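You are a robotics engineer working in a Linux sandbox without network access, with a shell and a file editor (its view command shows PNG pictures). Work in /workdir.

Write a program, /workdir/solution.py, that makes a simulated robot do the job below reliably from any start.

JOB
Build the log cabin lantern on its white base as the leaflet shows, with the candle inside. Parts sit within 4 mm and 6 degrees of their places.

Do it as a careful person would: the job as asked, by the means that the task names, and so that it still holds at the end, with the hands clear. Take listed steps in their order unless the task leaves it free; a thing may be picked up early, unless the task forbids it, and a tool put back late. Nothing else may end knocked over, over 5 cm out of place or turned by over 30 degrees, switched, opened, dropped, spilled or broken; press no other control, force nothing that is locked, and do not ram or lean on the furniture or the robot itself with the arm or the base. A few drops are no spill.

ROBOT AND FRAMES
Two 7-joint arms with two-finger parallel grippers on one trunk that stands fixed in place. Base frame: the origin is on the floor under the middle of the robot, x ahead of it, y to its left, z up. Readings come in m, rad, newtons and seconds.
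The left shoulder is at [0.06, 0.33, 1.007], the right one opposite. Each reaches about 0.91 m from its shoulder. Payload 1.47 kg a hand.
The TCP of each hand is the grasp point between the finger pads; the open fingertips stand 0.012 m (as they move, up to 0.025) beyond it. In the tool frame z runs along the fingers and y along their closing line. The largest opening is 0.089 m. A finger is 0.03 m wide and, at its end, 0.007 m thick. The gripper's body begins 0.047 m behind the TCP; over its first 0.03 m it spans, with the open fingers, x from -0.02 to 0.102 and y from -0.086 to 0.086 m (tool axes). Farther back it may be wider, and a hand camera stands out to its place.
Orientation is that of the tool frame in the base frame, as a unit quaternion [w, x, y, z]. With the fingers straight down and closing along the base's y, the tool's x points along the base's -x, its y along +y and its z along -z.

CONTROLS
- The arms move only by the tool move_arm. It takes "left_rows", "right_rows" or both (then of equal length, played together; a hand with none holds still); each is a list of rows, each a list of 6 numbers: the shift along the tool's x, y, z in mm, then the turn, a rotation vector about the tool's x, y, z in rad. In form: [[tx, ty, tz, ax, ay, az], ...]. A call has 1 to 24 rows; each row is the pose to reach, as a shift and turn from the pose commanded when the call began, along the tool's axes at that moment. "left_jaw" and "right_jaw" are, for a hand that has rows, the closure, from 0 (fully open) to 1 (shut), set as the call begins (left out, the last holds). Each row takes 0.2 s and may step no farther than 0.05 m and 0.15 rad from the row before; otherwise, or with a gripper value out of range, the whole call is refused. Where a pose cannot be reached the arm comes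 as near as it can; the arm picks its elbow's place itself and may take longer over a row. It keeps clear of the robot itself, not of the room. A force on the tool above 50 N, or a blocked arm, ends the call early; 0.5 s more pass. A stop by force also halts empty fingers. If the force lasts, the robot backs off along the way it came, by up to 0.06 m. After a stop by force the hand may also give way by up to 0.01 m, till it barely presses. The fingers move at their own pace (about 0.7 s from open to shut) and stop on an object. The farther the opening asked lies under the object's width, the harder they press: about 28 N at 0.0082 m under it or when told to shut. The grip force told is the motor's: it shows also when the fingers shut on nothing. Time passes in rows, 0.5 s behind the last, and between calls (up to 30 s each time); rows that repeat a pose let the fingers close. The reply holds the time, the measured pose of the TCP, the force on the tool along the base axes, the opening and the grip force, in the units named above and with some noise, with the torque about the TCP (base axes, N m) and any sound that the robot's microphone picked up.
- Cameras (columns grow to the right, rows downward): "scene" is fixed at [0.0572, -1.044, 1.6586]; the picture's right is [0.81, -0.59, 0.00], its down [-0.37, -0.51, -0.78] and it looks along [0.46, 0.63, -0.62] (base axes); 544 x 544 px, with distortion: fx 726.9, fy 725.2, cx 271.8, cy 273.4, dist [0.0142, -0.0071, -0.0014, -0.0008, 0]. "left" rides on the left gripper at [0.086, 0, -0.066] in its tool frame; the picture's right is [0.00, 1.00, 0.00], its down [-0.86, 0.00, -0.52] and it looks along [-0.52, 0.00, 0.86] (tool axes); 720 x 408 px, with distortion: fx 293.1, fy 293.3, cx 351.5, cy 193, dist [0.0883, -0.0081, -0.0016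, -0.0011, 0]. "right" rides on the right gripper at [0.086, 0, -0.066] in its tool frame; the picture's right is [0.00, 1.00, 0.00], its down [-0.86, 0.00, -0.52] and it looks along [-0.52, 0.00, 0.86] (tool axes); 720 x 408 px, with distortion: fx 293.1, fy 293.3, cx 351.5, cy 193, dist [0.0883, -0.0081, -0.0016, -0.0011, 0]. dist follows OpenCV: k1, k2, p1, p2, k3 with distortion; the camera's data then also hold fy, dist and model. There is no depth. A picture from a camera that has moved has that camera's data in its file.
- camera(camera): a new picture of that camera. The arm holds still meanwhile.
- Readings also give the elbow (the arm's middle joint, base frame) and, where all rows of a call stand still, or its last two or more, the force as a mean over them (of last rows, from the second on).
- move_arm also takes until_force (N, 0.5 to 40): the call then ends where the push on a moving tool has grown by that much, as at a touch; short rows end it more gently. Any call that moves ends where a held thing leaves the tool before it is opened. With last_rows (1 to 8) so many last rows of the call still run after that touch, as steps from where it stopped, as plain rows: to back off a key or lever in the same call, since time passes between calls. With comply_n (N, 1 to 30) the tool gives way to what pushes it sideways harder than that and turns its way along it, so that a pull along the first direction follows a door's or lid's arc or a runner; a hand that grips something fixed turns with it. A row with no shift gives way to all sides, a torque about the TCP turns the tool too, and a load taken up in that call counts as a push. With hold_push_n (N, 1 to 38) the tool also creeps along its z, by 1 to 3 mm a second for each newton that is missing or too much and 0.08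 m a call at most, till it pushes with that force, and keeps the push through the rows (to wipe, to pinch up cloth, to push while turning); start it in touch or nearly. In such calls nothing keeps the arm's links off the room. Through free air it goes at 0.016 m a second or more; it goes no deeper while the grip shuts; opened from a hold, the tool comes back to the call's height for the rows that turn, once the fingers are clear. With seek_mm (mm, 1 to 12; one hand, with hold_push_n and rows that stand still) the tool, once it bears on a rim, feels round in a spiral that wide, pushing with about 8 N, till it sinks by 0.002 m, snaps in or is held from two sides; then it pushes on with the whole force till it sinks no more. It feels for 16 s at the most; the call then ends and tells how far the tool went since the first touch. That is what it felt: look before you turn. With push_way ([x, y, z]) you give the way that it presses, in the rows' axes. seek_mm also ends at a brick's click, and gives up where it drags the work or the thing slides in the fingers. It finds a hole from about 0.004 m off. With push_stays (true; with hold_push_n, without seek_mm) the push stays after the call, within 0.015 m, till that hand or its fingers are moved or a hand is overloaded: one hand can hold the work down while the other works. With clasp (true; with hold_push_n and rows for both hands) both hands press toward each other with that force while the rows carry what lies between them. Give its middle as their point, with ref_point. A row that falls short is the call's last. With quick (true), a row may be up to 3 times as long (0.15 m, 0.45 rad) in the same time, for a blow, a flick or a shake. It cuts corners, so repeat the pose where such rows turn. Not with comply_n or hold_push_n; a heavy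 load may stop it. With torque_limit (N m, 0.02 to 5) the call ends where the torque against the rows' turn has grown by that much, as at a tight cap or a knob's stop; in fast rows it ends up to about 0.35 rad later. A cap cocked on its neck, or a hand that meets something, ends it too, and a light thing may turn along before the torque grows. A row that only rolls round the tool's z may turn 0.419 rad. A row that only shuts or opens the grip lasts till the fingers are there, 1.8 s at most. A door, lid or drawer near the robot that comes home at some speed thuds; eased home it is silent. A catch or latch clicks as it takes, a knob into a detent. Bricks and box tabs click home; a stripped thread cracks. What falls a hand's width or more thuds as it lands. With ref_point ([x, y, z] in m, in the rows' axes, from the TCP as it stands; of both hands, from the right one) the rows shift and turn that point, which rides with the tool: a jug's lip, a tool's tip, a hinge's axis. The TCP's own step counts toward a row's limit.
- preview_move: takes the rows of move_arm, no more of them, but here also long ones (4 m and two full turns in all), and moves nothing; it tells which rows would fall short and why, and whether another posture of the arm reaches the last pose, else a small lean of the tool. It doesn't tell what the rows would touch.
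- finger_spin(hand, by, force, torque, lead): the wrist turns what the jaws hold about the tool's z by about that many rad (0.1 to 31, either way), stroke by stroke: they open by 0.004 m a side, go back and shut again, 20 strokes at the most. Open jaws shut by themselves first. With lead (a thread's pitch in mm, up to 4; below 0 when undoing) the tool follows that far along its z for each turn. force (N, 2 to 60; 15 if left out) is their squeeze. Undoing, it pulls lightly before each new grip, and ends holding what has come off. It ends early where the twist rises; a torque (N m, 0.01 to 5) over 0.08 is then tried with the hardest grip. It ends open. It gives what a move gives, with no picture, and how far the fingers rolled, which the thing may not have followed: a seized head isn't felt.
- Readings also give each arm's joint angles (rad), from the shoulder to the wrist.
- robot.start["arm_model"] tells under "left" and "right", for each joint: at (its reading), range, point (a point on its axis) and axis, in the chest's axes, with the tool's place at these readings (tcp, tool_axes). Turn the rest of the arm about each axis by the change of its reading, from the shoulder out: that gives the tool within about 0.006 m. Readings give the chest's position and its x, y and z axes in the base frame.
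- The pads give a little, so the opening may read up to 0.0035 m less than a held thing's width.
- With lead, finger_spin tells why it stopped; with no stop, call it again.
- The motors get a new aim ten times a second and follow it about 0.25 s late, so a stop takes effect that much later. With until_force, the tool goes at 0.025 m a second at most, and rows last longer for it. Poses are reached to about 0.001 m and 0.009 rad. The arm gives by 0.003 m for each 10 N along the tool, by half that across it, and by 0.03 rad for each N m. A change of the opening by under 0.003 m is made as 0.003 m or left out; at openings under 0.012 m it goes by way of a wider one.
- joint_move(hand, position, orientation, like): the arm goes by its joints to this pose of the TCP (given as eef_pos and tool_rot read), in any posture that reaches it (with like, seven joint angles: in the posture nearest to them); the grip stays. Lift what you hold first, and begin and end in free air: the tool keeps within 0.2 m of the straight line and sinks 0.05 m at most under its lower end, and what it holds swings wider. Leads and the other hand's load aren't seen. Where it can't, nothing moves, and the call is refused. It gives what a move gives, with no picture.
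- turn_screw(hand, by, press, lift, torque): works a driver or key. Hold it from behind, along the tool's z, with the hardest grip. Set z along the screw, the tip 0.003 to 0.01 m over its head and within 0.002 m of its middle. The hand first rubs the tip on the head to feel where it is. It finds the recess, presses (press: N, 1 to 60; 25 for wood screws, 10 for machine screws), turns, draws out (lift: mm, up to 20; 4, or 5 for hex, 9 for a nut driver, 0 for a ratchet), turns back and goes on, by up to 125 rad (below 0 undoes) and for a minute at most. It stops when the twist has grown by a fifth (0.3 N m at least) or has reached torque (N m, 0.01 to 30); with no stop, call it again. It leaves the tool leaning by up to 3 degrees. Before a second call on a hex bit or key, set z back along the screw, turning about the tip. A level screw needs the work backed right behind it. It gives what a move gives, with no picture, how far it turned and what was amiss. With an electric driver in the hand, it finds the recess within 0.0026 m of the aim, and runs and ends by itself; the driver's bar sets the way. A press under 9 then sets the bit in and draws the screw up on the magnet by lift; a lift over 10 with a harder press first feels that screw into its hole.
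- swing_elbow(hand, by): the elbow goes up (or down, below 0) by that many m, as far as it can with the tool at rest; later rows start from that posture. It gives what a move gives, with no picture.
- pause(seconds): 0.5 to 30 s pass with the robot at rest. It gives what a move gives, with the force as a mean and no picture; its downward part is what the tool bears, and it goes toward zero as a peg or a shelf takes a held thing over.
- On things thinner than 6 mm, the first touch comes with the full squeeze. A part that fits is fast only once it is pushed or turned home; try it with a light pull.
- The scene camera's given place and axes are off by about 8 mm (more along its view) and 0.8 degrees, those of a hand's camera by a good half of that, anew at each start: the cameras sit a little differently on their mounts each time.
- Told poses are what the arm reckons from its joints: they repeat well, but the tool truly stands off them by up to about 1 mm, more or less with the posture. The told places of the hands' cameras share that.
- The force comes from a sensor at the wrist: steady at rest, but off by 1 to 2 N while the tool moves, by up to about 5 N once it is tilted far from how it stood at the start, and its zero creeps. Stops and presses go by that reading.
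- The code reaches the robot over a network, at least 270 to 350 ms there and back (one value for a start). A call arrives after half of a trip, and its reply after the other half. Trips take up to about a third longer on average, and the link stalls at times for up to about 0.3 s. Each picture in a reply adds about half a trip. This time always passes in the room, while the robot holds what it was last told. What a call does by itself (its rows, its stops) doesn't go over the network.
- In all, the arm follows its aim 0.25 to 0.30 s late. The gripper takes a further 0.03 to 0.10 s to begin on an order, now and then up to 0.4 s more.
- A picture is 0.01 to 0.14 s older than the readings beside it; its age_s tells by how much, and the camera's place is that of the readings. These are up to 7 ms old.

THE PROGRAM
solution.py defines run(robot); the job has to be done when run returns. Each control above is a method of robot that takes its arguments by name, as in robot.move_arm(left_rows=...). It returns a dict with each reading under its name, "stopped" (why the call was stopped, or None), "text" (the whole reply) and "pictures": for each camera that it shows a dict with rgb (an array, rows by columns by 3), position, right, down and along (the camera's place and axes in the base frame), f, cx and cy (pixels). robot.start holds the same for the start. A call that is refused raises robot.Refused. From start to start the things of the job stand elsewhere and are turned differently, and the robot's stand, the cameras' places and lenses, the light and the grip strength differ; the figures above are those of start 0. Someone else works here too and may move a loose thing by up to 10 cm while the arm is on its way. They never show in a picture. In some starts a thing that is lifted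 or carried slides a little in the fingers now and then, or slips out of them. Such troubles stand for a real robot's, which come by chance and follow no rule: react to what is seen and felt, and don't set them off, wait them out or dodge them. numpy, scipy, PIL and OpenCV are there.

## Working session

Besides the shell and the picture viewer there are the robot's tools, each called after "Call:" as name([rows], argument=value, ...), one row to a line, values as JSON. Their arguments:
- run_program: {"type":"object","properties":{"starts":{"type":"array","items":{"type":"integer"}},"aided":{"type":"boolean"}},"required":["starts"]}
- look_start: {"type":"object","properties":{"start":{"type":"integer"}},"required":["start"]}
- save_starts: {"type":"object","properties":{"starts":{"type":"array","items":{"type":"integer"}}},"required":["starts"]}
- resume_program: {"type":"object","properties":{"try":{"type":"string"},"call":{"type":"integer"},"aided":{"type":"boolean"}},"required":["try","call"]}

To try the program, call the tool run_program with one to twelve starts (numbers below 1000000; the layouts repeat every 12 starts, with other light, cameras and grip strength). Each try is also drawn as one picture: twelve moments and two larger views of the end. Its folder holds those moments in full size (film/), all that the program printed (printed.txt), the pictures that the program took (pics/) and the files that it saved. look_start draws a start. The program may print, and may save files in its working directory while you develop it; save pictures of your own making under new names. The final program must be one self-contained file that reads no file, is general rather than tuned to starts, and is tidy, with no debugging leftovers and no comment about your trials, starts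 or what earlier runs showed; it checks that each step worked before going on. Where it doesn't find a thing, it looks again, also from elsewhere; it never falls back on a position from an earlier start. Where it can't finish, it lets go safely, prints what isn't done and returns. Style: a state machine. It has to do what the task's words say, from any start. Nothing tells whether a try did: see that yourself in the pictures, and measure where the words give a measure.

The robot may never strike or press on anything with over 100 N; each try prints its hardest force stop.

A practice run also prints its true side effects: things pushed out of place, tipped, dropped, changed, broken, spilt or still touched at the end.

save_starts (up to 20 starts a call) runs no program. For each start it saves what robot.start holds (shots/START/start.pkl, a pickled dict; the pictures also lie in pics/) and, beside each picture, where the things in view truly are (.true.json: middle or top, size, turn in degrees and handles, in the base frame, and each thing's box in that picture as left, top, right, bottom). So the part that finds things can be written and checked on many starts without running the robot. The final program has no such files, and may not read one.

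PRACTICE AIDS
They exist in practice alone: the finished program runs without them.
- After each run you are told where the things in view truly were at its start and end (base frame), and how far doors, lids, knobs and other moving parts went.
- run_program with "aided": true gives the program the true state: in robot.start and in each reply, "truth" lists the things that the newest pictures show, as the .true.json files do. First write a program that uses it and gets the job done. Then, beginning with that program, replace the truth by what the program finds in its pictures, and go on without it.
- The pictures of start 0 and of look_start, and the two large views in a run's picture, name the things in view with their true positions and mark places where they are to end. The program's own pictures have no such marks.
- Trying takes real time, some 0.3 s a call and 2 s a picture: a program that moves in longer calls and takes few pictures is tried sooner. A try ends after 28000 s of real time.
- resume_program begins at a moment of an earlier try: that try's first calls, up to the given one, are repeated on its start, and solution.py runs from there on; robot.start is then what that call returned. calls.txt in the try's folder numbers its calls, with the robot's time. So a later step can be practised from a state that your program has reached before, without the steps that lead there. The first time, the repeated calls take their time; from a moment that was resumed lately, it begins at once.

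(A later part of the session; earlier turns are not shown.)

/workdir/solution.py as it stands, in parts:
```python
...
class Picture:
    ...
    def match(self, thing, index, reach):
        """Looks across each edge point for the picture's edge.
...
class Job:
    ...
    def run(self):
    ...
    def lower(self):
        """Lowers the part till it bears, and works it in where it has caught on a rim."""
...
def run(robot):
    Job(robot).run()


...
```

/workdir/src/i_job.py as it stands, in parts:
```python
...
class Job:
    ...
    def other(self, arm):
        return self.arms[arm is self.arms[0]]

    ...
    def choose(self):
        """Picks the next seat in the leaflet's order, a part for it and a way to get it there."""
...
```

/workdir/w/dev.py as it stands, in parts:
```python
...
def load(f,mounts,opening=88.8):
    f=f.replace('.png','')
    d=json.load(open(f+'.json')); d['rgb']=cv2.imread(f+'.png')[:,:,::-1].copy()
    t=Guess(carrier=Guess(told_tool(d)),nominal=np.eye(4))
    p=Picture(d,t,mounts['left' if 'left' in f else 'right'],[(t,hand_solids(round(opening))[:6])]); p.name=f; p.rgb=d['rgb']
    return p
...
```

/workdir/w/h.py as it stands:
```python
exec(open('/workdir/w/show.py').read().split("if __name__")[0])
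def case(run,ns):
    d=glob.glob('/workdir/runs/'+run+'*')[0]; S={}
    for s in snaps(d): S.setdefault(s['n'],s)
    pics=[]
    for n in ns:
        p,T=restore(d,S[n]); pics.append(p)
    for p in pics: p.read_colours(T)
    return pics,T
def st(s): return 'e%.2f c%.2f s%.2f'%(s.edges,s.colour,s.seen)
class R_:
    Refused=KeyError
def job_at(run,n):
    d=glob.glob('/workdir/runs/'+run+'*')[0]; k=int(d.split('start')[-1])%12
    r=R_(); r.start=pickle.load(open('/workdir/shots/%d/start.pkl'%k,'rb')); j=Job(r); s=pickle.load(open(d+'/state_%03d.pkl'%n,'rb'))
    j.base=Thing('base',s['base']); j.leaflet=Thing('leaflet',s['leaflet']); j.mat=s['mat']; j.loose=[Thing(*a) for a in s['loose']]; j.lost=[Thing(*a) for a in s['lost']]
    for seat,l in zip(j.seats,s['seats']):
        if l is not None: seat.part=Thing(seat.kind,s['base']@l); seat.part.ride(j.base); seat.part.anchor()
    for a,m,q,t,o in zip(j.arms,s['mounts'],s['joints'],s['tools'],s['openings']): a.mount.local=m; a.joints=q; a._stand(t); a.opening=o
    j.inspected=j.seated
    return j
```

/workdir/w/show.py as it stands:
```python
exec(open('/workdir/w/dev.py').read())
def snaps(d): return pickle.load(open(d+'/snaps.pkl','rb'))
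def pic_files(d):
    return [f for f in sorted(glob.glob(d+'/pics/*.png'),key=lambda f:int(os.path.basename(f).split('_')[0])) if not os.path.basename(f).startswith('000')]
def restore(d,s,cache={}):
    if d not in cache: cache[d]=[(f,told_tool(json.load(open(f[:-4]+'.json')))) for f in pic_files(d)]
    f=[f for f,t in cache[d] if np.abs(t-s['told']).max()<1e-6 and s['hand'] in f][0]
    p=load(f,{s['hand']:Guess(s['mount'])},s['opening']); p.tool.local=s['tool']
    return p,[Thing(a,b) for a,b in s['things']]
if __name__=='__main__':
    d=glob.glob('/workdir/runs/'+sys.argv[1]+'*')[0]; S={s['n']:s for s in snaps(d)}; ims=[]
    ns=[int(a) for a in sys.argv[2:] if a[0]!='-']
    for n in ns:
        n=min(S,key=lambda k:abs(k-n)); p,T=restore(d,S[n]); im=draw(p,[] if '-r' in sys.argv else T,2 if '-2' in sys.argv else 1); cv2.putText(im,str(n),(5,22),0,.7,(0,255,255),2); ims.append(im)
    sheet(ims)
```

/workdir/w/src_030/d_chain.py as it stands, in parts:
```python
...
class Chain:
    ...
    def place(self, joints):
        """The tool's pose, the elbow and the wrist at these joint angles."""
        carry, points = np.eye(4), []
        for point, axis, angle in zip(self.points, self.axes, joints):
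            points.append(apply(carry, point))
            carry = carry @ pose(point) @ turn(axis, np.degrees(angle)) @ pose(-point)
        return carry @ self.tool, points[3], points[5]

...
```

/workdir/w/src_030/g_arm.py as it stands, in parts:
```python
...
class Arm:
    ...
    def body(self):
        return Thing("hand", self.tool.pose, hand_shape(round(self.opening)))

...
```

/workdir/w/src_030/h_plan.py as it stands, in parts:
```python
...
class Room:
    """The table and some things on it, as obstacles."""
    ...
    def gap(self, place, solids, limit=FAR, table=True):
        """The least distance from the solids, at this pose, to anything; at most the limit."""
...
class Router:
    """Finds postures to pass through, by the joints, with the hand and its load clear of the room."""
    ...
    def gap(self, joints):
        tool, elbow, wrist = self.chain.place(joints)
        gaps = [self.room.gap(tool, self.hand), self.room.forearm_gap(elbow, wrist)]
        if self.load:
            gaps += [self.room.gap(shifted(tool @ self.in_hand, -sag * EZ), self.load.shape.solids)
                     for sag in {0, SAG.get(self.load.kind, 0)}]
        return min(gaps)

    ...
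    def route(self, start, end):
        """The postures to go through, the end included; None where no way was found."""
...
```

View /workdir/w/a.png

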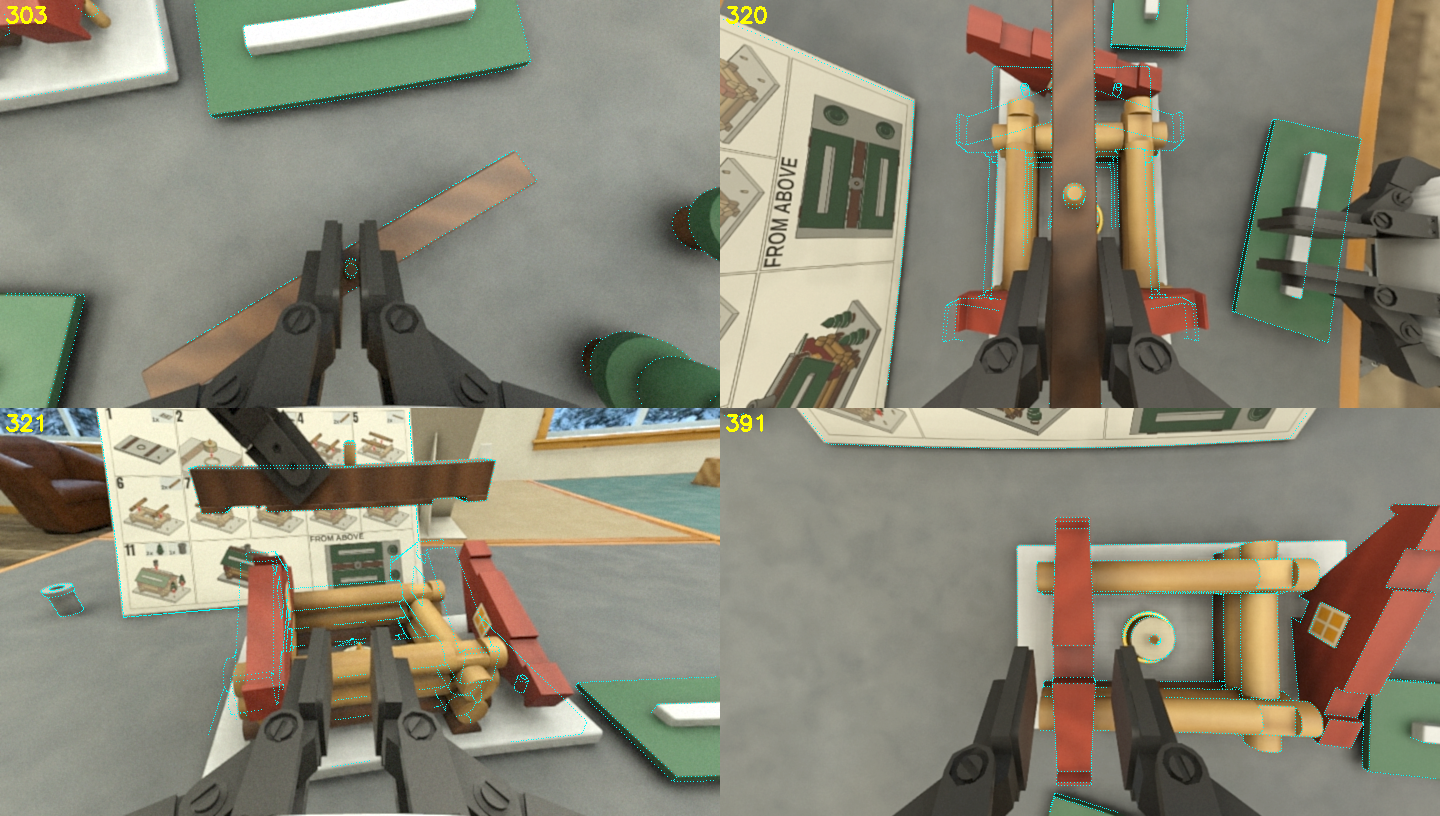

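```bash
cd /workdir && python3 w/show.py 030_start103 287 291 296 301; cat src/g_arm.py; sed -n 285,300p runs/030_start103/calls.txt | cut -c1-250; ls runs/030_start103/film
```

```text
# --------------------------------------------------------------------------------------
# An arm
# --------------------------------------------------------------------------------------


def line_of(start, end, step):
    """Poses from just after the start to the end, at most a step (mm) and 7 degrees apart."""
    distance, angle = apart(start, end)
    count = int(max(distance / step, angle / 7)) + 1
    return [between(start, end, (i + 1) / count) for i in range(count)]


class Arm:
    """`tool` is a guess carried by the told pose, so that pictures can correct it."""

    def __init__(self, robot, name):
        start, self.side = robot.start, 1 if name == "left" else -1
        chest = pose(1000 * np.array(start["chest position"]), np.array(start["chest axes"]).T)
        self.robot, self.name = robot, name
        self.chain = Chain(start["arm_model"][name], chest, self.side)
        self.park = pose((450, 450 * self.side, 980)) @ turn(EX, 180)
        self.tool, self.mount, self.grip = Guess(), Guess(nominal=np.eye(4)), Guess()
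        self._read(start)

    def _read(self, reply):
        def reading(name):
            return np.array(reply[f"{self.name}_{name}"], float)

        rotation = Rotation.from_quat(np.roll(reading("tool_rot"), -1)).as_matrix()
        self._stand(pose(1000 * reading("eef_pos"), rotation))
        self.joints, self.force = reading("joint angles"), reading("force")
        self.opening = min(1000 * float(reading("grip_width")), WIDEST)
        return reply["stopped"]

    def _stand(self, told):
        self.tool = self.grip.carrier = Guess(self.tool.local, Guess(told), nominal=np.eye(4))

    def follow(self, poses, opening=None, **options):
        """Takes the tool through the poses. Gives why it was stopped, or None."""
        if opening is not None:
            options[f"{self.name}_jaw"] = float(np.clip(1 - opening / WIDEST, 0, 1))
        for first in range(0, len(poses), 24):
            rows = [to_twist(inverse(self.tool.pose) @ place).tolist() for place in poses[first:first + 24]]
            stopped = self._read(self.robot.move_arm(**{f"{self.name}_rows": rows}, **options))
            if stopped:
                return stopped
        return None

    def go(self, place, step=20, opening=None, **options):
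        return self.follow(line_of(self.tool.pose, place, step), opening, **options)

    def set_opening(self, opening):
        return self.follow([self.tool.pose], opening)

    def swing(self, joints):
        """Goes to a posture by the joints; where that is refused, the tool takes the same way by rows."""
        place = self.chain.place(joints)[0]
        quaternion = np.roll(Rotation.from_matrix(place[:3, :3]).as_quat(), 1)
        try:
            reply = self.robot.joint_move(hand=self.name, position=(place[:3, 3] / 1000).tolist(),
                                          orientation=quaternion.tolist(), like=joints.tolist())
        except self.robot.Refused:
            places = [self.tool.pose] + [self.chain.place(q)[0] for q in np.linspace(self.joints, joints, 9)[1:]]
            return self.follow([p for a, b in zip(places, places[1:]) for p in line_of(a, b, 35)])
        self.tool = Guess()
        return self._read(reply)

    def look(self, other):
        data = self.robot.camera(camera=self.name)["pictures"][self.name]
        self._stand(told_tool(data))
        joints = other.chain.place(other.joints)[1:]
        forearm = Solid(np.vstack([joint + box(*[(-55, 55)] * 3) for joint in joints]), BLACK)
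        in_view = [(self.tool, hand_solids(round(self.opening))[:6]),
                   (other.tool, hand_solids(round(other.opening))), (Guess(), [forearm])]
        return Picture(data, self.tool, self.mount, in_view)

    def body(self):
        return Thing("hand", self.tool.pose, hand_shape(round(self.opening)))

    def view(self, eye, target, yaw):
        """The tool's pose that puts the camera at the eye, looking at the target."""
        along = unit(np.subtract(target, eye))
        right = unit(np.cross(along, turn(EZ, yaw)[:3, 0]))
        return pose(eye, np.c_[right, np.cross(along, right), along]) @ inverse(CAMERA)
285 623.6 s joint_move
286 625.0 s move_arm
287 625.3 s camera
288 628.6 s joint_move
289 635.5 s joint_move
290 637.0 s joint_move
291 637.3 s camera
292 642.0 s move_arm
293 644.1 s joint_move
294 650.4 s joint_move
295 652.2 s joint_move
296 652.5 s camera
297 655.9 s move_arm
298 657.3 s move_arm
299 659.6 s move_arm
300 662.1 s joint_move
00_0s.png
01_66s.png
02_120s.png
03_172s.png
04_274s.png
05_383s.png
06_591s.png
07_812s.png
08_1003s.png
09_1175s.png
10_1447s.png
11_1659s.png
```

View /workdir/w/a.png

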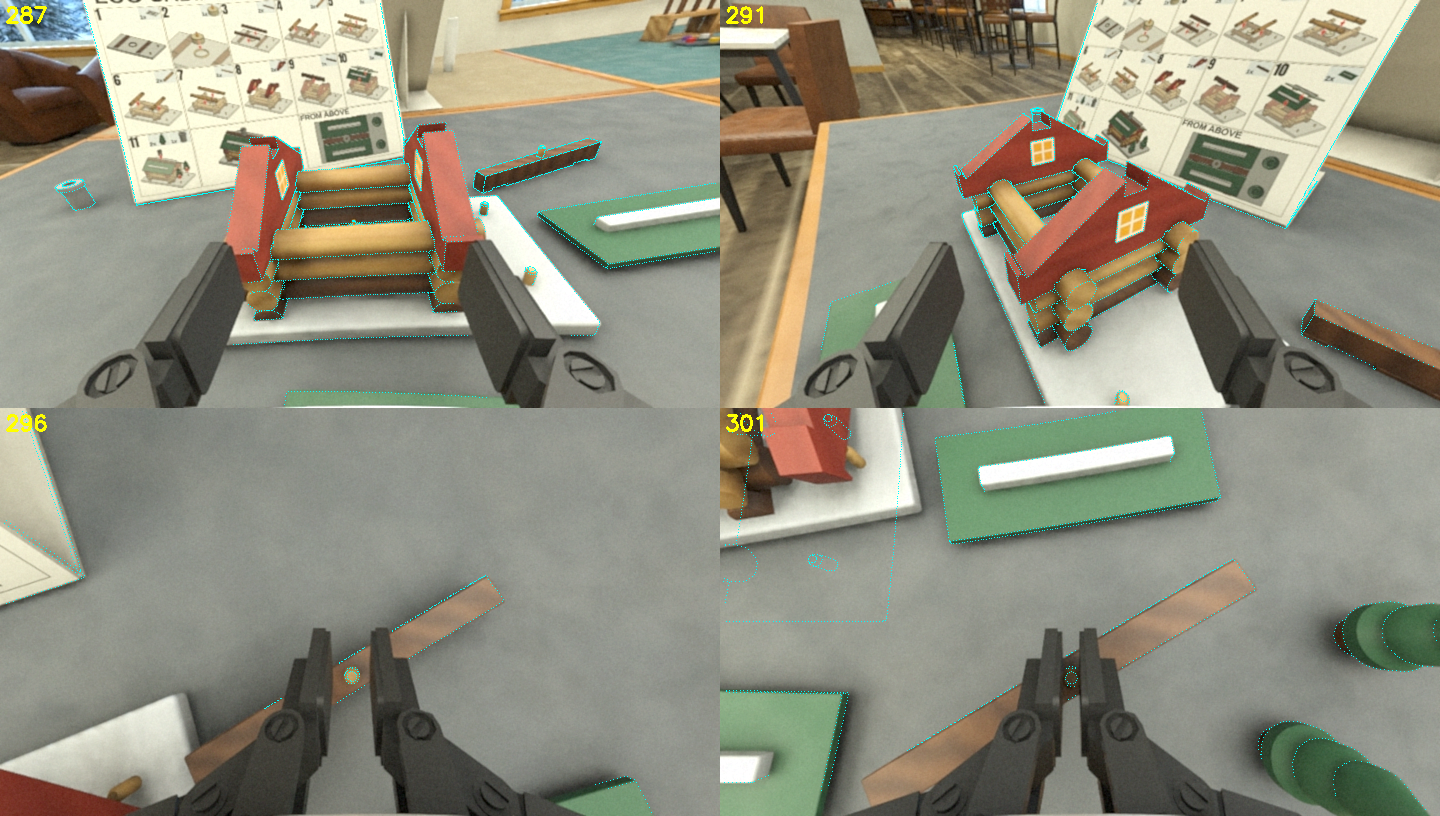

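```bash
cd /workdir && cat src/d_chain.py; sed -n 1,140p src/h_plan.py
```

```text
# --------------------------------------------------------------------------------------
# The robot's body: the hand's solids and the postures of an arm
# --------------------------------------------------------------------------------------

WIDEST = 88.8
CAMERA = pose((86, 0, -66)) @ turn(EY, -31.08) @ turn(EZ, 90)


def fingertip(opening):
    """How far the fingertips stand beyond the TCP; the fingers swing on links."""
    return np.sqrt(64.7 ** 2 - (opening / 2 - 5.5) ** 2) - 39.7


@lru_cache(maxsize=None)
def hand_solids(opening):
    """The hand in the tool frame; the fingers' six solids come first."""
    tip, y = fingertip(opening), opening / 2
    link = [(y + 2, tip - 38), (y + 17, tip - 43), (y + 36, tip - 57),
            (y + 52 - opening / 10, tip - 62 - opening / 5), (50, -90), (min(y + 2, 20), -52)]
    finger = [box((-15, 15), (y, y + 7), (tip - 40, tip)),
              box((-9, 9), (y + 7, y + 12.5), (tip - 42, tip - 9)),
              np.array([(x, y, z) for x in (-14, 14) for y, z in link])]
    body = np.vstack([box((-x, x), (-y, y), [z]) for x, y, z in
                      ((22, 42, -47), (28, 53, -60), (35, 53, -120), (39, 44, -160))])
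    camera = apply(CAMERA, box((-15, 15), (-15, 15), (-31, 0)))
    bracket = np.vstack([box((28, 40), (-8, 8), (-135, -112)), box((80, 90), (-8, 8), (-95, -84))])
    return [Solid(points, BLACK) for points in
            [part * [1, side, 1] for part in finger for side in (-1, 1)]
            + [body, camera, bracket, box((-57, -28), (-18, 18), (-127, -78)),
               turned([(53, -160), (48, -297)], sides=10)]]


@lru_cache(maxsize=None)
def hand_shape(opening):
    return Shape(hand_solids(opening))


def about_axis(axis, angles):
    return Rotation.from_rotvec(np.outer(angles, axis)).as_matrix()


class Chain:
    """An arm whose joints, at zero readings, alternate between the chest's z and y axes."""

    def __init__(self, model, chest, side):
        self.range, self.side = np.array(model["range"]), side
        self.points, self.axes, carry = [], [], chest
        for point, axis, reading in zip(1000 * np.array(model["point"]), model["axis"], model["at"]):
            self.points.append(apply(carry, point))
            self.axes.append(carry[:3, :3] @ unit(np.array(axis)))
            carry = carry @ pose(point) @ turn(axis, -np.degrees(reading)) @ pose(-point)
        self.tool = carry @ pose(1000 * np.array(model["tcp"]), np.array(model["tool_axes"]).T)
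        self.signs = np.sign(np.sum(self.axes, axis=1))
        self.shoulder = self.points[1]
        self.upper, self.fore = self.points[3] - self.shoulder, self.points[5] - self.points[3]
        self.wrist = apply(inverse(self.tool), self.points[5])
        self.length = np.linalg.norm(self.upper) + np.linalg.norm(self.fore)

    def place(self, joints):
        """The tool's pose, the elbow and the wrist at these joint angles."""
        carry, points = np.eye(4), []
        for point, axis, angle in zip(self.points, self.axes, joints):
            points.append(apply(carry, point))
            carry = carry @ pose(point) @ turn(axis, np.degrees(angle)) @ pose(-point)
        return carry @ self.tool, points[3], points[5]

    def spare(self, tools):
        """About how much farther the arm could stretch than these tool poses need."""
        way = tools[..., :3, 3] + self.wrist[2] * tools[..., :3, 2] - self.shoulder
        along = np.sum(way * tools[..., :3, 2], -1)
        across = np.sqrt(np.maximum(np.sum(way * way, -1) - along ** 2, 0))
        return self.length - np.hypot(along, across - np.hypot(*self.wrist[:2]))

    def postures(self, tool):
        """Joint angles that reach the pose, with each one's elbow swing and spare length."""
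        last = np.tile(np.radians(np.arange(-168, 168.1, 1.5)), 2)
        branch = np.repeat([-1, 1], len(last) // 2)
        hand = tool[:3, :3] @ self.tool[:3, :3].T @ about_axis(EZ, -last)
        way = tool[:3, 3] + hand @ (self.points[5] - self.tool[:3, 3]) - self.shoulder
        span, line = np.linalg.norm(way, axis=1), unit(way)
        a, b = np.linalg.norm(self.upper), np.linalg.norm(self.fore)
        bend = np.arccos(np.clip((span ** 2 - a * a - b * b) / (2 * a * b), -1, 1))
        elbow = bend + np.arctan2(*self.upper[::2]) - np.arctan2(*self.fore[::2])
        slant = np.arctan2(*self.upper[::2]) + np.arctan2(b * np.sin(bend), a + b * np.cos(bend))
        hinge = hand[:, :, 1]
        share = np.sum(hinge * line, 1)
        across = hinge - share[:, None] * line
        cosine = -share / np.tan(elbow - slant) / np.maximum(np.linalg.norm(across, axis=1), 1e-9)
        sine = branch * np.sqrt(np.maximum(1 - cosine ** 2, 0))
        inward = cosine[:, None] * unit(across) + sine[:, None] * np.cross(line, unit(across))
        upper = np.stack([inward, np.cross(line, inward), line], 2) @ about_axis(EY, -slant)
        wrist = (upper @ about_axis(EY, elbow)).transpose(0, 2, 1) @ hand
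        joints = self.signs * np.c_[
            np.arctan2(upper[:, 1, 2], upper[:, 0, 2]), np.arccos(np.clip(upper[:, 2, 2], -1, 1)),
            np.arctan2(upper[:, 2, 1], -upper[:, 2, 0]), elbow, np.arctan2(-wrist[:, 0, 1], wrist[:, 1, 1]),
            np.arctan2(-wrist[:, 2, 0], wrist[:, 2, 2]), last]
        outward = self.side * unit(np.cross(EZ, line))
        swing = np.degrees(np.arctan2(-np.sum(inward * outward, 1), -inward[:, 2] / np.hypot(*line.T[:2])))
        real = (np.abs(cosine) <= 1) & (span < self.length - 3)
        real &= np.all((joints > self.range[:, 0] + 0.1) & (joints < self.range[:, 1] - 0.1), axis=1)
        return joints[real], swing[real], (self.length - span)[real]

    def posture(self, tool, near=None, weight=0.0):
        """The easiest posture for the pose and its strain; (None, inf) where there is none.

        With `near`, the way from those joint angles counts too, by that weight.
        """
        joints, swing, spare = self.postures(tool)
        if not len(joints):
            return None, np.inf
        margin = np.minimum(joints - self.range[:, 0], self.range[:, 1] - joints)
        strain = ((swing - 30) / 50) ** 2 + stretch(spare) + (np.maximum(0.6 - margin, 0) ** 2).sum(1) * 8
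        strain += 15 * np.maximum(0.5 - joints[:, 5], 0) ** 2 + 4 * np.maximum(0.4 - joints[:, 1], 0) ** 2
        strain += np.maximum(np.abs(joints[:, 4]) - 1.8, 0) ** 2
        best = np.argmin(strain if near is None else strain + weight * np.sum((joints - near) ** 2, 1))
        return joints[best], strain[best]


def stretch(spare):
    """The strain of an arm that has so little length to spare."""
    return (np.maximum(30 - spare, 0) / 14) ** 2


# --------------------------------------------------------------------------------------
# Planning: free ways for the arm, and transfers of a part
# --------------------------------------------------------------------------------------

PLAY = 9  # how much wider than a part the fingers open to take it or let it go
LIFT = 40
SAG = {"gable": 30, "tree": 18, "ridge": 10}  # how far a part can slide down and still be held


class Room:
    """The table and some things on it, as obstacles."""

    FAR = 40.0

    def __init__(self, things):
        self.clouds = [apply(thing.pose, thing.shape.cloud) for thing in things]
        self.middles = np.array([thing.middle for thing in things]).reshape(-1, 3)
        self.radii = np.array([thing.shape.radius for thing in things])

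    def _near(self, middles, radii, limit):
        spans = np.linalg.norm(self.middles[:, None] - middles, axis=2) - self.radii[:, None] - radii
        return np.vstack([np.zeros((0, 3))] + [self.clouds[i] for i in np.flatnonzero(spans.min(1) < limit)])

    def gap(self, place, solids, limit=FAR, table=True):
        """The least distance from the solids, at this pose, to anything; at most the limit."""
        middles, radii = np.array([s.middle for s in solids]), np.array([s.radius for s in solids])
        corners = np.vstack([s.corners for s in solids])
        points = apply(inverse(place), self._near(apply(place, middles), radii, limit))
        points = points[np.all((points > corners.min(0) - limit) & (points < corners.max(0) + limit), 1)]
        least = min(limit, apply(place, corners)[:, 2].min() - TABLE) if table else limit
        for solid in solids:
            close = points[np.sum((points - solid.middle) ** 2, 1) < (solid.radius + max(least, 0)) ** 2]
            least = min(least, solid.distance(close).min(initial=limit))
        return least

    def forearm_gap(self, elbow, wrist):
        middles = np.linspace(wrist, elbow, 8)
        points = self._near(middles, np.full(8, 60), self.FAR)[::4]
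        spans = np.linalg.norm(points[:, None] - middles, axis=2)
        return min(spans.min(initial=np.inf), middles[:, 2].min() - TABLE) - 60


class Router:
    """Finds postures to pass through, by the joints, with the hand and its load clear of the room."""

    LEVERS = np.array([700, 700, 450, 450, 330, 330, 130])

    def __init__(self, room, arm, load=None, margin=18):
        self.room, self.chain, self.margin = room, arm.chain, margin
        self.hand, self.load = hand_solids(round(arm.opening)), load
        self.in_hand = load and inverse(arm.tool.pose) @ load.pose

    def gap(self, joints):
        tool, elbow, wrist = self.chain.place(joints)
        gaps = [self.room.gap(tool, self.hand), self.room.forearm_gap(elbow, wrist)]
        if self.load:
            gaps += [self.room.gap(shifted(tool @ self.in_hand, -sag * EZ), self.load.shape.solids)
                     for sag in {0, SAG.get(self.load.kind, 0)}]
        return min(gaps)

    def length(self, start, end):
        """The farthest that any point of the hand can go between two postures."""
        return np.abs(end - start) @ self.LEVERS

    def clear(self, start, end):
        """Whether the way keeps the margin; near an end it may be as close as that end is."""
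        length, done = self.length(start, end) + 1, 0
        first, last = self.gap(start), self.gap(end)
        while done < length:
            needed = min(self.margin, first + 0.04 * done, last + 0.04 * (length - done)) - 2
            room = self.gap(start + (end - start) * done / length) - needed
            if room < 0:
                return False
            done += 12 + 1.5 * room
        return True

    def withdrawn(self, joints, lowest):
        """Free postures near this one, with the tool raised over that height and drawn toward the shoulder."""
        tool, found = self.chain.place(joints)[0], []
        inward = unit((self.chain.shoulder - tool[:3, 3]) * [1, 1, 0])
        for rise, pull in itertools.product((30, 60, 100, 160, 250), (0, 80, 170)):
            high = shifted(tool, max(lowest + rise - tool[2, 3], 0) * EZ + pull * inward)
            high = shifted(high, max(14 - self.chain.spare(high), 0) * 1.3 * inward)
            posture = self.chain.posture(high, joints, 6)[0]
            if posture is not None and self.length(joints, posture) > 20 and self.gap(posture) > self.margin:
                found.append(posture)
        return found

    def halfway(self, start, end):
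        """Free postures about halfway between two, with the tool raised."""
        a, b = (self.chain.place(joints)[0] for joints in (start, end))
        turned_half = self.chain.place((start + end) / 2)[0][:3, :3]
        tools = [pose((a + b)[:3, 3] / 2 + rise * EZ, rotation)
                 for rise in (80, 200) for rotation in (between(a, b, 0.5)[:3, :3], turned_half)]
        postures = [self.chain.posture(tool, (start + end) / 2, 3)[0] for tool in tools]
        return [joints for joints in postures if joints is not None and self.gap(joints) > self.margin]

    def sidestep(self, joints):
        """The posture itself or, in a tight place, one beside it that has more room."""
        if self.gap(joints) > self.margin:
            return joints
        tool = self.chain.place(joints)[0]
        beside = [self.chain.posture(shifted(tool, way), joints, 10)[0] for way in circle(35, 10, sides=8)]
        return max([joints] + [q for q in beside if q is not None and self.clear(joints, q)], key=self.gap)

    def roundabout(self, start, end):
        """A route that steps aside where its ends are tight."""
        first, last = self.sidestep(start), self.sidestep(end)
        middle = None if first is start and last is end else self.route(first, last)
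        return middle and [first] * (first is not start) + middle + [end] * (last is not end)

    def route(self, start, end):
        """The postures to go through, the end included; None where no way was found."""
        if self.clear(start, end):
            return [end]
        lowest = min(self.chain.place(joints)[0][2, 3] for joints in (start, end))
        ups, downs = ([[]] + [[q] for q in self.withdrawn(joints, lowest)] for joints in (start, end))
        ways = [[start, *up, *down, end] for up in ups for down in downs][1:]
        ways += [[start, *up, middle, *down, end]
                 for middle in self.halfway(start, end) for up in ups for down in downs]
        known = {}
        for way in sorted(ways, key=lambda way: sum(200 + self.length(a, b) for a, b in zip(way, way[1:]))):
            for a, b in sorted(zip(way, way[1:]), key=lambda leg: self.length(*leg)):
                if (id(a), id(b)) not in known:
                    known[id(a), id(b)] = self.clear(a, b)
                if not known[id(a), id(b)]:
                    break
            else:
                return way[1:]
        return None


@dataclass
class Access:
    """How a hand gets to a part's place: the tool's pose there, and the poses and postures
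    in free air from which it comes and to which it goes, empty and loaded."""

    tool: np.ndarray
```

```bash
cd /workdir && cat > w/t61.py <<'E'
exec(open('/workdir/w/h.py').read())
j=job_at('030_start103',291)
nx=j.choose(); p=j.plan; arm=p.arm
print(nx.__name__,arm.name,p.part.kind,p.pick.empty[:3,3], arm.joints, p.pick.empty_joints)
arm.opening=16.3
room=Room(j.things+[j.other(arm).body()]); R=Router(room,arm,None,18)
way=R.route(arm.joints,p.pick.empty_joints)
q=arm.joints
for w in way:
    print('leg',q,w,arm.chain.place(w)[0][:3,3])
    A,B=arm.chain.place(q)[0][:3,3],arm.chain.place(w)[0][:3,3]
    for f in np.linspace(0,1,11):
        qq=q+(w-q)*f; t,e,wr=arm.chain.place(qq); P=t[:3,3]
        s=np.clip((P-A)@(B-A)/((B-A)@(B-A)),0,1)
        print('  %.1f'%f,P,t[:3,2],'elbow',e,'wrist',wr,'gap %.1f'%R.gap(qq),'dev %.0f'%np.linalg.norm(P-A-s*(B-A)))
    q=w
E
OMP_NUM_THREADS=1 python3 w/t61.py
```

```text
approach right ridge [ 872.72 -294.68  824.79] [-0.32  0.59  0.25  2.11  1.92  1.25 -2.77] [-0.32  1.17  0.67  1.08 -1.3   0.55  0.92]
leg [-0.32  0.59  0.25  2.11  1.92  1.25 -2.77] [-0.41  0.48  0.36  2.14  1.9   1.19 -2.7 ] [ 636.62 -176.32  924.83]
  0.0 [ 636.47 -176.07  877.93] [ 0.53  0.85 -0.02] elbow [ 258.26 -382.45 1222.58] wrist [ 482.98 -369.8   952.94] gap 25.0 dev 0
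  0.1 [ 636.73 -176.1   882.87] [ 0.53  0.85 -0.02] elbow [ 255.51 -382.94 1224.96] wrist [ 482.73 -369.59  957.46] gap 30.0 dev 0
  0.2 [ 636.93 -176.14  887.75] [ 0.53  0.85 -0.02] elbow [ 252.74 -383.38 1227.3 ] wrist [ 482.44 -369.38  961.96] gap 40.0 dev 0
  0.3 [ 637.08 -176.17  892.59] [ 0.53  0.85 -0.02] elbow [ 249.96 -383.76 1229.63] wrist [ 482.11 -369.15  966.46] gap 40.0 dev 1
  0.4 [ 637.17 -176.2   897.37] [ 0.53  0.85 -0.02] elbow [ 247.15 -384.09 1231.92] wrist [ 481.72 -368.91  970.94] gap 40.0 dev 1
  0.5 [ 637.21 -176.23  902.1 ] [ 0.53  0.85 -0.02] elbow [ 244.32 -384.35 1234.18] wrist [ 481.29 -368.66  975.41] gap 40.0 dev 1
  0.6 [ 637.19 -176.25  906.77] [ 0.53  0.85 -0.02] elbow [ 241.47 -384.56 1236.42] wrist [ 480.8  -368.39  979.86] gap 40.0 dev 1
  0.7 [ 637.13 -176.28  911.38] [ 0.53  0.85 -0.02] elbow [ 238.61 -384.71 1238.62] wrist [ 480.28 -368.1   984.29] gap 40.0 dev 1
  0.8 [ 637.01 -176.29  915.93] [ 0.53  0.85 -0.02] elbow [ 235.72 -384.81 1240.79] wrist [ 479.7 -367.8  988.7] gap 40.0 dev 0
  0.9 [ 636.84 -176.31  920.41] [ 0.53  0.85 -0.02] elbow [ 232.83 -384.84 1242.94] wrist [ 479.08 -367.48  993.09] gap 40.0 dev 0
  1.0 [ 636.62 -176.32  924.83] [ 0.53  0.85 -0.02] elbow [ 229.92 -384.81 1245.05] wrist [ 478.42 -367.14  997.46] gap 40.0 dev 0
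leg [-0.41  0.48  0.36  2.14  1.9   1.19 -2.7 ] [-0.49  0.79  0.68  1.57 -1.32  0.47  1.1 ] [ 792.77 -298.84  884.73]
  0.0 [ 636.62 -176.32  924.83] [ 0.53  0.85 -0.02] elbow [ 229.92 -384.81 1245.05] wrist [ 478.42 -367.14  997.46] gap 40.0 dev 0
  0.1 [ 606.8  -157.6   891.75] [ 0.32  0.93 -0.19] elbow [ 236.3  -387.52 1239.71] wrist [ 492.75 -361.95 1001.08] gap 40.0 dev 48
  0.2 [ 584.19 -159.29  858.08] [ 0.13  0.92 -0.38] elbow [ 242.46 -390.26 1234.2 ] wrist [ 506.61 -356.98 1005.12] gap 26.3 dev 87
  0.3 [ 574.32 -177.09  827.76] [-0.01  0.82 -0.57] elbow [ 248.39 -393.03 1228.53] wrist [ 519.99 -352.34 1009.58] gap 40.0 dev 115
  0.4 [ 579.96 -205.1   804.62] [-0.08  0.67 -0.74] elbow [ 254.09 -395.84 1222.71] wrist [ 532.88 -348.15 1014.47] gap 22.7 dev 136
  0.5 [ 600.87 -236.85  791.68] [-0.07  0.49 -0.87] elbow [ 259.55 -398.67 1216.76] wrist [ 545.27 -344.54 1019.78] gap 20.2 dev 146
  0.6 [ 634.21 -266.38  790.71] [ 0.    0.3  -0.95] elbow [ 264.79 -401.52 1210.66] wrist [ 557.16 -341.62 1025.48] gap 20.9 dev 141
  0.7 [ 675.31 -289.09  801.82] [ 0.14  0.14 -0.98] elbow [ 269.79 -404.38 1204.45] wrist [ 568.55 -339.5  1031.54] gap 23.7 dev 120
  0.8 [ 718.71 -302.22  823.43] [ 0.3   0.01 -0.95] elbow [ 274.56 -407.27 1198.11] wrist [ 579.43 -338.28 1037.92] gap 36.6 dev 86
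  0.9 [ 759.2  -305.07  852.43] [ 0.48 -0.07 -0.88] elbow [ 279.1  -410.15 1191.66] wrist [ 589.79 -338.07 1044.57] gap 40.0 dev 44
  1.0 [ 792.77 -298.84  884.73] [ 0.64 -0.09 -0.77] elbow [ 283.4  -413.05 1185.11] wrist [ 599.63 -338.97 1051.42] gap 40.0 dev 0
leg [-0.49  0.79  0.68  1.57 -1.32  0.47  1.1 ] [-0.32  1.17  0.67  1.08 -1.3   0.55  0.92] [ 872.71 -295.04  824.77]
  0.0 [ 792.77 -298.84  884.73] [ 0.64 -0.09 -0.77] elbow [ 283.4  -413.05 1185.11] wrist [ 599.63 -338.97 1051.42] gap 40.0 dev 0
  0.1 [ 803.09 -297.21  881.69] [ 0.64 -0.09 -0.76] elbow [ 290.67 -412.28 1175.95] wrist [ 608.65 -337.62 1046.8 ] gap 40.0 dev 4
  0.2 [ 812.94 -295.89  877.97] [ 0.64 -0.08 -0.76] elbow [ 297.67 -411.12 1166.54] wrist [ 617.32 -336.3  1041.68] gap 40.0 dev 7
  0.3 [ 822.3  -294.85  873.58] [ 0.64 -0.08 -0.76] elbow [ 304.36 -409.59 1156.89] wrist [ 625.62 -335.01 1036.08] gap 40.0 dev 9
  0.4 [ 831.16 -294.1   868.52] [ 0.64 -0.08 -0.76] elbow [ 310.73 -407.71 1147.02] wrist [ 633.53 -333.75 1029.98] gap 40.0 dev 11
  0.5 [ 839.49 -293.62  862.79] [ 0.64 -0.08 -0.76] elbow [ 316.76 -405.47 1136.95] wrist [ 641.02 -332.51 1023.41] gap 40.0 dev 11
  0.6 [ 847.29 -293.4   856.41] [ 0.64 -0.08 -0.76] elbow [ 322.42 -402.9  1126.69] wrist [ 648.1  -331.29 1016.38] gap 40.0 dev 11
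  0.7 [ 854.53 -293.44  849.4 ] [ 0.64 -0.08 -0.76] elbow [ 327.7  -400.02 1116.26] wrist [ 654.73 -330.09 1008.89] gap 40.0 dev 9
  0.8 [ 861.19 -293.73  841.77] [ 0.64 -0.08 -0.76] elbow [ 332.58 -396.83 1105.66] wrist [ 660.89 -328.91 1000.97] gap 32.7 dev 7
  0.9 [ 867.26 -294.27  833.55] [ 0.64 -0.09 -0.76] elbow [ 337.04 -393.36 1094.92] wrist [ 666.58 -327.74  992.64] gap 22.5 dev 4
  1.0 [ 872.71 -295.04  824.77] [ 0.64 -0.09 -0.77] elbow [ 341.07 -389.63 1084.05] wrist [ 671.78 -326.6   983.92] gap 12.5 dev 0
```

```bash
cd /workdir && cat >> w/t61.py <<'E'
def pq(q):
    P=arm.chain.place(q)[0]; return dict(hand='right',position=(P[:3,3]/1000).tolist(),orientation=np.roll(Rotation.from_matrix(P[:3,:3]).as_quat(),1).tolist(),like=q.tolist())
whole=[pq(way[1]),pq(way[2])]; cutup=[pq(way[0]+(way[1]-way[0])*f) for f in (.25,.5,.75,1)]+[pq(way[2])]
for name,L in (('whole',whole),('cut',cutup)):
    open('/workdir/w/x_%s.py'%name,'w').write('''def run(robot):
    robot.camera(camera="scene")
    for m in %r:
        r = robot.joint_move(**m); print(r["t"], r["right_joint angles"], r["stopped"])
        robot.camera(camera="scene")
'''%L)
E
OMP_NUM_THREADS=1 python3 w/t61.py >/dev/null; cp w/x_whole.py solution.py; cat solution.py | cut -c1-300
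```

```text
def run(robot):
    robot.camera(camera="scene")
    for m in [{'hand': 'right', 'position': [0.7927749882905699, -0.29883640848223075, 0.8847329084027433], 'orientation': [0.023787287327287125, 0.9370219229051788, -0.06961881392598425, 0.34143418356138494], 'like': [-0.4934056056878566, 0.7861152735808112, 0.6789668647616067, 1.570390231290306, -
        r = robot.joint_move(**m); print(r["t"], r["right_joint angles"], r["stopped"])
        robot.camera(camera="scene")
```

Call:
resume_program(try="030_start103", call=293)

```text
start 103: the program ran to its end; ended at 653 s after 5 calls; force stops 0; side effects: none; picture: runs/031_start103/film.png
truly, at the start (base frame, m): cabin base middle [0.721, -0.065, 0.755], turned -91.0 degrees; battery candle middle [0.575, 0.059, 0.758], turned -71.0 degrees; long dark log middle [0.654, 0.218, 0.751], turned -92.0 degrees; long dark log middle [0.819, 0.198, 0.751], turned -104.0 degrees; short log middle [0.572, -0.244, 0.751], turned -4.0 degrees; short log middle [0.6, -0.295, 0.751], turned 0.0 degrees; long pale log middle [0.545, 0.224, 0.751], turned -90.0 degrees; long pale log middle [0.698, 0.235, 0.751], turned -90.0 degrees; short log middle [0.594, -0.35, 0.751], turned 5.0 degrees; short log middle [0.596, -0.416, 0.751], turned 2.0 degrees; long pale log middle [0.593, 0.234, 0.751], turned -93.0 degrees; long pale log middle [0.75, 0.241, 0.751], turned -85.0 degrees; gable middle [0.601, 0.397, 0.773], turned -5.0 degrees; gable middle [0.759, -0.495, 0.773], turned -5.0 degrees; ridge beam middle [0.877, -0.295, 0.76], turned -69.0 degrees; roof board middle [0.553, -0.09, 0.751], turned -94.0 degrees
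truly, at the end (base frame, m): cabin base middle [0.721, -0.065, 0.755], turned -91.0 degrees; battery candle middle [0.722, -0.04, 0.774], turned -72.0 degrees; long dark log middle [0.772, -0.041, 0.767], turned -91.0 degrees; long dark log middle [0.672, -0.04, 0.767], turned -91.0 degrees; short log middle [0.72, -0.11, 0.778], turned -1.0 degrees; short log middle [0.724, 0.03, 0.778], turned -1.0 degrees; long pale log middle [0.772, -0.041, 0.81], turned -91.0 degrees; long pale log middle [0.672, -0.039, 0.789], turned -91.0 degrees; short log middle [0.723, 0.03, 0.8], turned -1.0 degrees; short log middle [0.721, -0.11, 0.8], turned -1.0 degrees; long pale log middle [0.772, -0.041, 0.789], turned -91.0 degrees; long pale log middle [0.672, -0.039, 0.81], turned -91.0 degrees; gable middle [0.723, 0.03, 0.844], turned -1.0 degrees; gable middle [0.721, -0.11, 0.844], turned -1.0 degrees; ridge beam middle [0.877, -0.295, 0.76], turned -69.0 degrees; roof board middle [0.553, -0.09, 0.751], turned -94.0 degrees
649.9 [-0.501, 0.792, 0.691, 1.567, -1.321, 0.476, 1.094] None
652.9 [-0.311, 1.152, 0.637, 1.084, -1.262, 0.534, 0.906] None
```

```bash
cd /workdir && tail -8 runs/031_start103/calls.txt; diff <(head -293 runs/031_start103/calls.txt) <(head -293 runs/030_start103/calls.txt) | head; python3 - <<'E'
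import pickle
s=pickle.load(open('/workdir/shots/7/start.pkl','rb')); print(s['text'][:1500] if 'text' in s else s.keys())
E
grep -n "join" runs/030_start103/log.txt | sed -n 1,12p | cut -c1-200
```

```text
291 637.3 s camera
292 642.0 s move_arm
293 644.1 s joint_move
294 644.4 s camera
295 649.9 s joint_move
296 650.2 s camera
297 652.9 s joint_move
298 653.1 s camera
t: 0.0
left_eef_pos: [0.4552, 0.0831, 1.0177]
left_tool_rot: [0.0, 0.001, 1.0, 0.0]
left_force: [0.0, 0.0, 0.0]
left_wrist_torque: [0.0, 0.0, 0.0]
left_grip_width: 0.0888
left_gripper_force: 0.1
left_joint angles: [0.501, -0.04, 0.056, 1.941, 0.002, 1.241, -2.587]
left_elbow: [0.0942, 0.3081, 1.3019]
right_eef_pos: [0.3844, -0.2577, 1.0752]
right_tool_rot: [0.001, 0.001, 1.0, 0.0]
right_force: [0.0, 0.0, 0.0]
right_wrist_torque: [0.0, 0.0, 0.0]
right_grip_width: 0.0888
right_gripper_force: 0.0
right_joint angles: [1.293, -0.756, -0.721, 2.168, -0.471, 1.585, -2.424]
right_elbow: [0.046, -0.505, 1.2471]
chest position: [-0.0001, -0.0001, 1.007]
chest axes: [[1.0, -0.0004, 0.0], [0.0004, 1.0, 0.0], [0.0, 0.0, 1.0]]
2:   3   1     join r 0 [ 449.7 -450.2  979.6] F [0.1 0.1 0.1] w88.8 
3:   8   2     join l 0 [496.5 300.2 954.4] F [ 0.8 -0.2 -0.2] w88.8 
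4:  13   4     join l 0 [692.9 421.1 911.8] F [ 0.9 -0.4 -0.6] w88.8 
5:  17   6     join l 0 [649.3 386.9 951.9] F [ 0.9 -0.4 -0.1] w88.8 
6:  20   8     join l 0 [635.2 124.6 912.1] F [ 0.9 -0.6 -0.4] w88.8 
7:  23  10     join l 0 [450.  450.5 980.2] F [ 0.2 -0.1 -0.1] w88.8 
8:  25  11     join r 0 [ 495.9 -370.2  954.2] F [-0.3  0.1 -0.1] w88.8 
9:  30  13     join r 0 [ 615.2 -472.1  942.2] F [ 0.2  0.4 -0.3] w88.8 
10:  32  14     join r 0 [ 692.8 -490.3  911.5] F [ 0.6  0.5 -0.2] w88.8 
11:  33  16     join r 0 [ 692.7 -491.3  941. ] F [ 0.2  0.6 -0.1] w88.8 
12:  38  17     join r 0 [ 648.3 -456.8  952.2] F [-0.3  0.2  0. ] w88.8 
13:  40  19     join r 0 [ 634.9 -194.3  912.3] F [-0.1  0.2  0. ] w88.8 
```

```bash
cd /workdir && cat >> w/t61.py <<'E'
L=[pq(way[1]),pq(way[2]),pq(way[1]),pq(way[0])]*5
open('/workdir/w/x_rep.py','w').write('''def run(robot):
    t = robot.start["t"]
    for m in %r:
        r = robot.joint_move(**m); print(round(r["t"] - t, 1), r["right_joint angles"], r["stopped"], [l for l in r["text"].split("\\n") if ":" not in l[:25] or "sound" in l]); t = r["t"]
    robot.camera(camera="scene")
'''%L)
E
OMP_NUM_THREADS=1 python3 w/t61.py >/dev/null; cp w/x_rep.py solution.py
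```

```text
(no output)
```

Call:
resume_program(try="030_start103", call=293)

```text
start 103: the program ran to its end; ended at 719 s after 21 calls; force stops 0; side effects: none; picture: runs/032_start103/film.png
truly, at the start (base frame, m): cabin base middle [0.721, -0.065, 0.755], turned -91.0 degrees; battery candle middle [0.575, 0.059, 0.758], turned -71.0 degrees; long dark log middle [0.654, 0.218, 0.751], turned -92.0 degrees; long dark log middle [0.819, 0.198, 0.751], turned -104.0 degrees; short log middle [0.572, -0.244, 0.751], turned -4.0 degrees; short log middle [0.6, -0.295, 0.751], turned 0.0 degrees; long pale log middle [0.545, 0.224, 0.751], turned -90.0 degrees; long pale log middle [0.698, 0.235, 0.751], turned -90.0 degrees; short log middle [0.594, -0.35, 0.751], turned 5.0 degrees; short log middle [0.596, -0.416, 0.751], turned 2.0 degrees; long pale log middle [0.593, 0.234, 0.751], turned -93.0 degrees; long pale log middle [0.75, 0.241, 0.751], turned -85.0 degrees; gable middle [0.601, 0.397, 0.773], turned -5.0 degrees; gable middle [0.759, -0.495, 0.773], turned -5.0 degrees; ridge beam middle [0.877, -0.295, 0.76], turned -69.0 degrees; roof board middle [0.553, -0.09, 0.751], turned -94.0 degrees
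truly, at the end (base frame, m): cabin base middle [0.721, -0.065, 0.755], turned -91.0 degrees; battery candle middle [0.722, -0.04, 0.774], turned -72.0 degrees; long dark log middle [0.772, -0.041, 0.767], turned -91.0 degrees; long dark log middle [0.672, -0.04, 0.767], turned -91.0 degrees; short log middle [0.72, -0.11, 0.778], turned -1.0 degrees; short log middle [0.724, 0.03, 0.778], turned -1.0 degrees; long pale log middle [0.772, -0.041, 0.81], turned -91.0 degrees; long pale log middle [0.672, -0.039, 0.789], turned -91.0 degrees; short log middle [0.723, 0.03, 0.8], turned -1.0 degrees; short log middle [0.721, -0.11, 0.8], turned -1.0 degrees; long pale log middle [0.772, -0.041, 0.789], turned -91.0 degrees; long pale log middle [0.672, -0.039, 0.81], turned -91.0 degrees; gable middle [0.723, 0.03, 0.844], turned -1.0 degrees; gable middle [0.721, -0.11, 0.844], turned -1.0 degrees; ridge beam middle [0.877, -0.295, 0.76], turned -69.0 degrees; roof board middle [0.553, -0.09, 0.751], turned -94.0 degrees
5.3 [-0.492, 0.785, 0.677, 1.569, -1.312, 0.471, 1.096] None []
2.4 [-0.302, 1.155, 0.627, 1.077, -1.253, 0.531, 0.904] None []
1.7 [-0.489, 0.782, 0.668, 1.571, -1.306, 0.461, 1.093] None []
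5.3 [-0.403, 0.473, 0.344, 2.138, 1.892, 1.196, -2.691] None []
5.3 [-0.503, 0.789, 0.689, 1.571, -1.316, 0.475, 1.093] None []
1.6 [-0.309, 1.154, 0.632, 1.084, -1.264, 0.527, 0.911] None []
2.5 [-0.49, 0.784, 0.674, 1.571, -1.309, 0.466, 1.096] None []
5.4 [-0.41, 0.475, 0.356, 2.138, 1.897, 1.185, -2.697] None []
5.4 [-0.499, 0.792, 0.689, 1.569, -1.332, 0.475, 1.107] None []
2.4 [-0.312, 1.155, 0.642, 1.08, -1.262, 0.534, 0.902] None []
2.4 [-0.497, 0.791, 0.686, 1.567, -1.316, 0.473, 1.096] None []
5.3 [-0.414, 0.475, 0.36, 2.14, 1.897, 1.189, -2.698] None []
5.3 [-0.489, 0.787, 0.675, 1.567, -1.318, 0.469, 1.105] None []
2.5 [-0.304, 1.148, 0.623, 1.084, -1.255, 0.525, 0.913] None []
2.4 [-0.49, 0.785, 0.674, 1.571, -1.312, 0.468, 1.101] None []
5.2 [-0.415, 0.478, 0.36, 2.14, 1.895, 1.192, -2.697] None []
5.5 [-0.497, 0.789, 0.684, 1.569, -1.323, 0.468, 1.101] None []
1.6 [-0.307, 1.154, 0.63, 1.082, -1.262, 0.527, 0.909] None []
1.7 [-0.492, 0.787, 0.675, 1.569, -1.318, 0.466, 1.101] None []
5.4 [-0.414, 0.475, 0.36, 2.138, 1.895, 1.185, -2.691] None []
```

```bash
cd /workdir && python3 - <<'E'
import glob,re,numpy as np
for d in sorted(glob.glob('runs/0*/log.txt')):
    sol=open(d.replace('log.txt','solution.py')).read()
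    tag='CHAOS' if 'chaos' in sol.lower() else 'PUSH' if '_push' in sol.lower() else ''
    L=open(d).read().split('\n'); state=''
    for l in L:
        m=re.match(r'\s*\d+\s+\d+ ([A-Z_]+)$',l)
        if m: state=m.group(1)
        if 'BASE' in l:
            v=[float(x) for x in re.findall(r'-?\d+\.?\d*',l.split('BASE')[1])]
            if len(v)==6 and (np.hypot(v[0],v[1])>3 or abs(v[5])>2): print(d.split('/')[1],tag,state,l.strip())
E
ls runs | wc -l
```

```text
022_start1 CHAOS APPROACH 1401 581   BASE [-4.3  1.9 -0.5 -0.  -0.1  1.1]
025_start12 CHAOS LINE_UP 85  29   BASE [18.9 67.  -0.5 -0.  -0.  -0.1]
025_start16 CHAOS LINE_UP 87  29   BASE [19.5 87.  -0.6  0.   0.  -1.1]
028_start16  INSPECT 151  54   BASE [ 0.6 13.4  0.1 -0.   0.  -1.3]
028_start16  INSPECT 188  71   BASE [ 0.6  4.5  0.3 -0.  -0.  -2.1]
030_start102  APPROACH 635 280   BASE [-10.5  -4.6  -0.   -0.    0.    0.6]
030_start102  LINE_UP 682 304   BASE [11.9  0.2 -0.  -0.   0.   0.1]
030_start103  LINE_UP 666 303   BASE [-5.  52.3 -0.  -0.  -0.  14.1]
030_start103  APPROACH 898 391   BASE [ 0.  -7.4 -0.  -0.   0.  -0.1]
100
```

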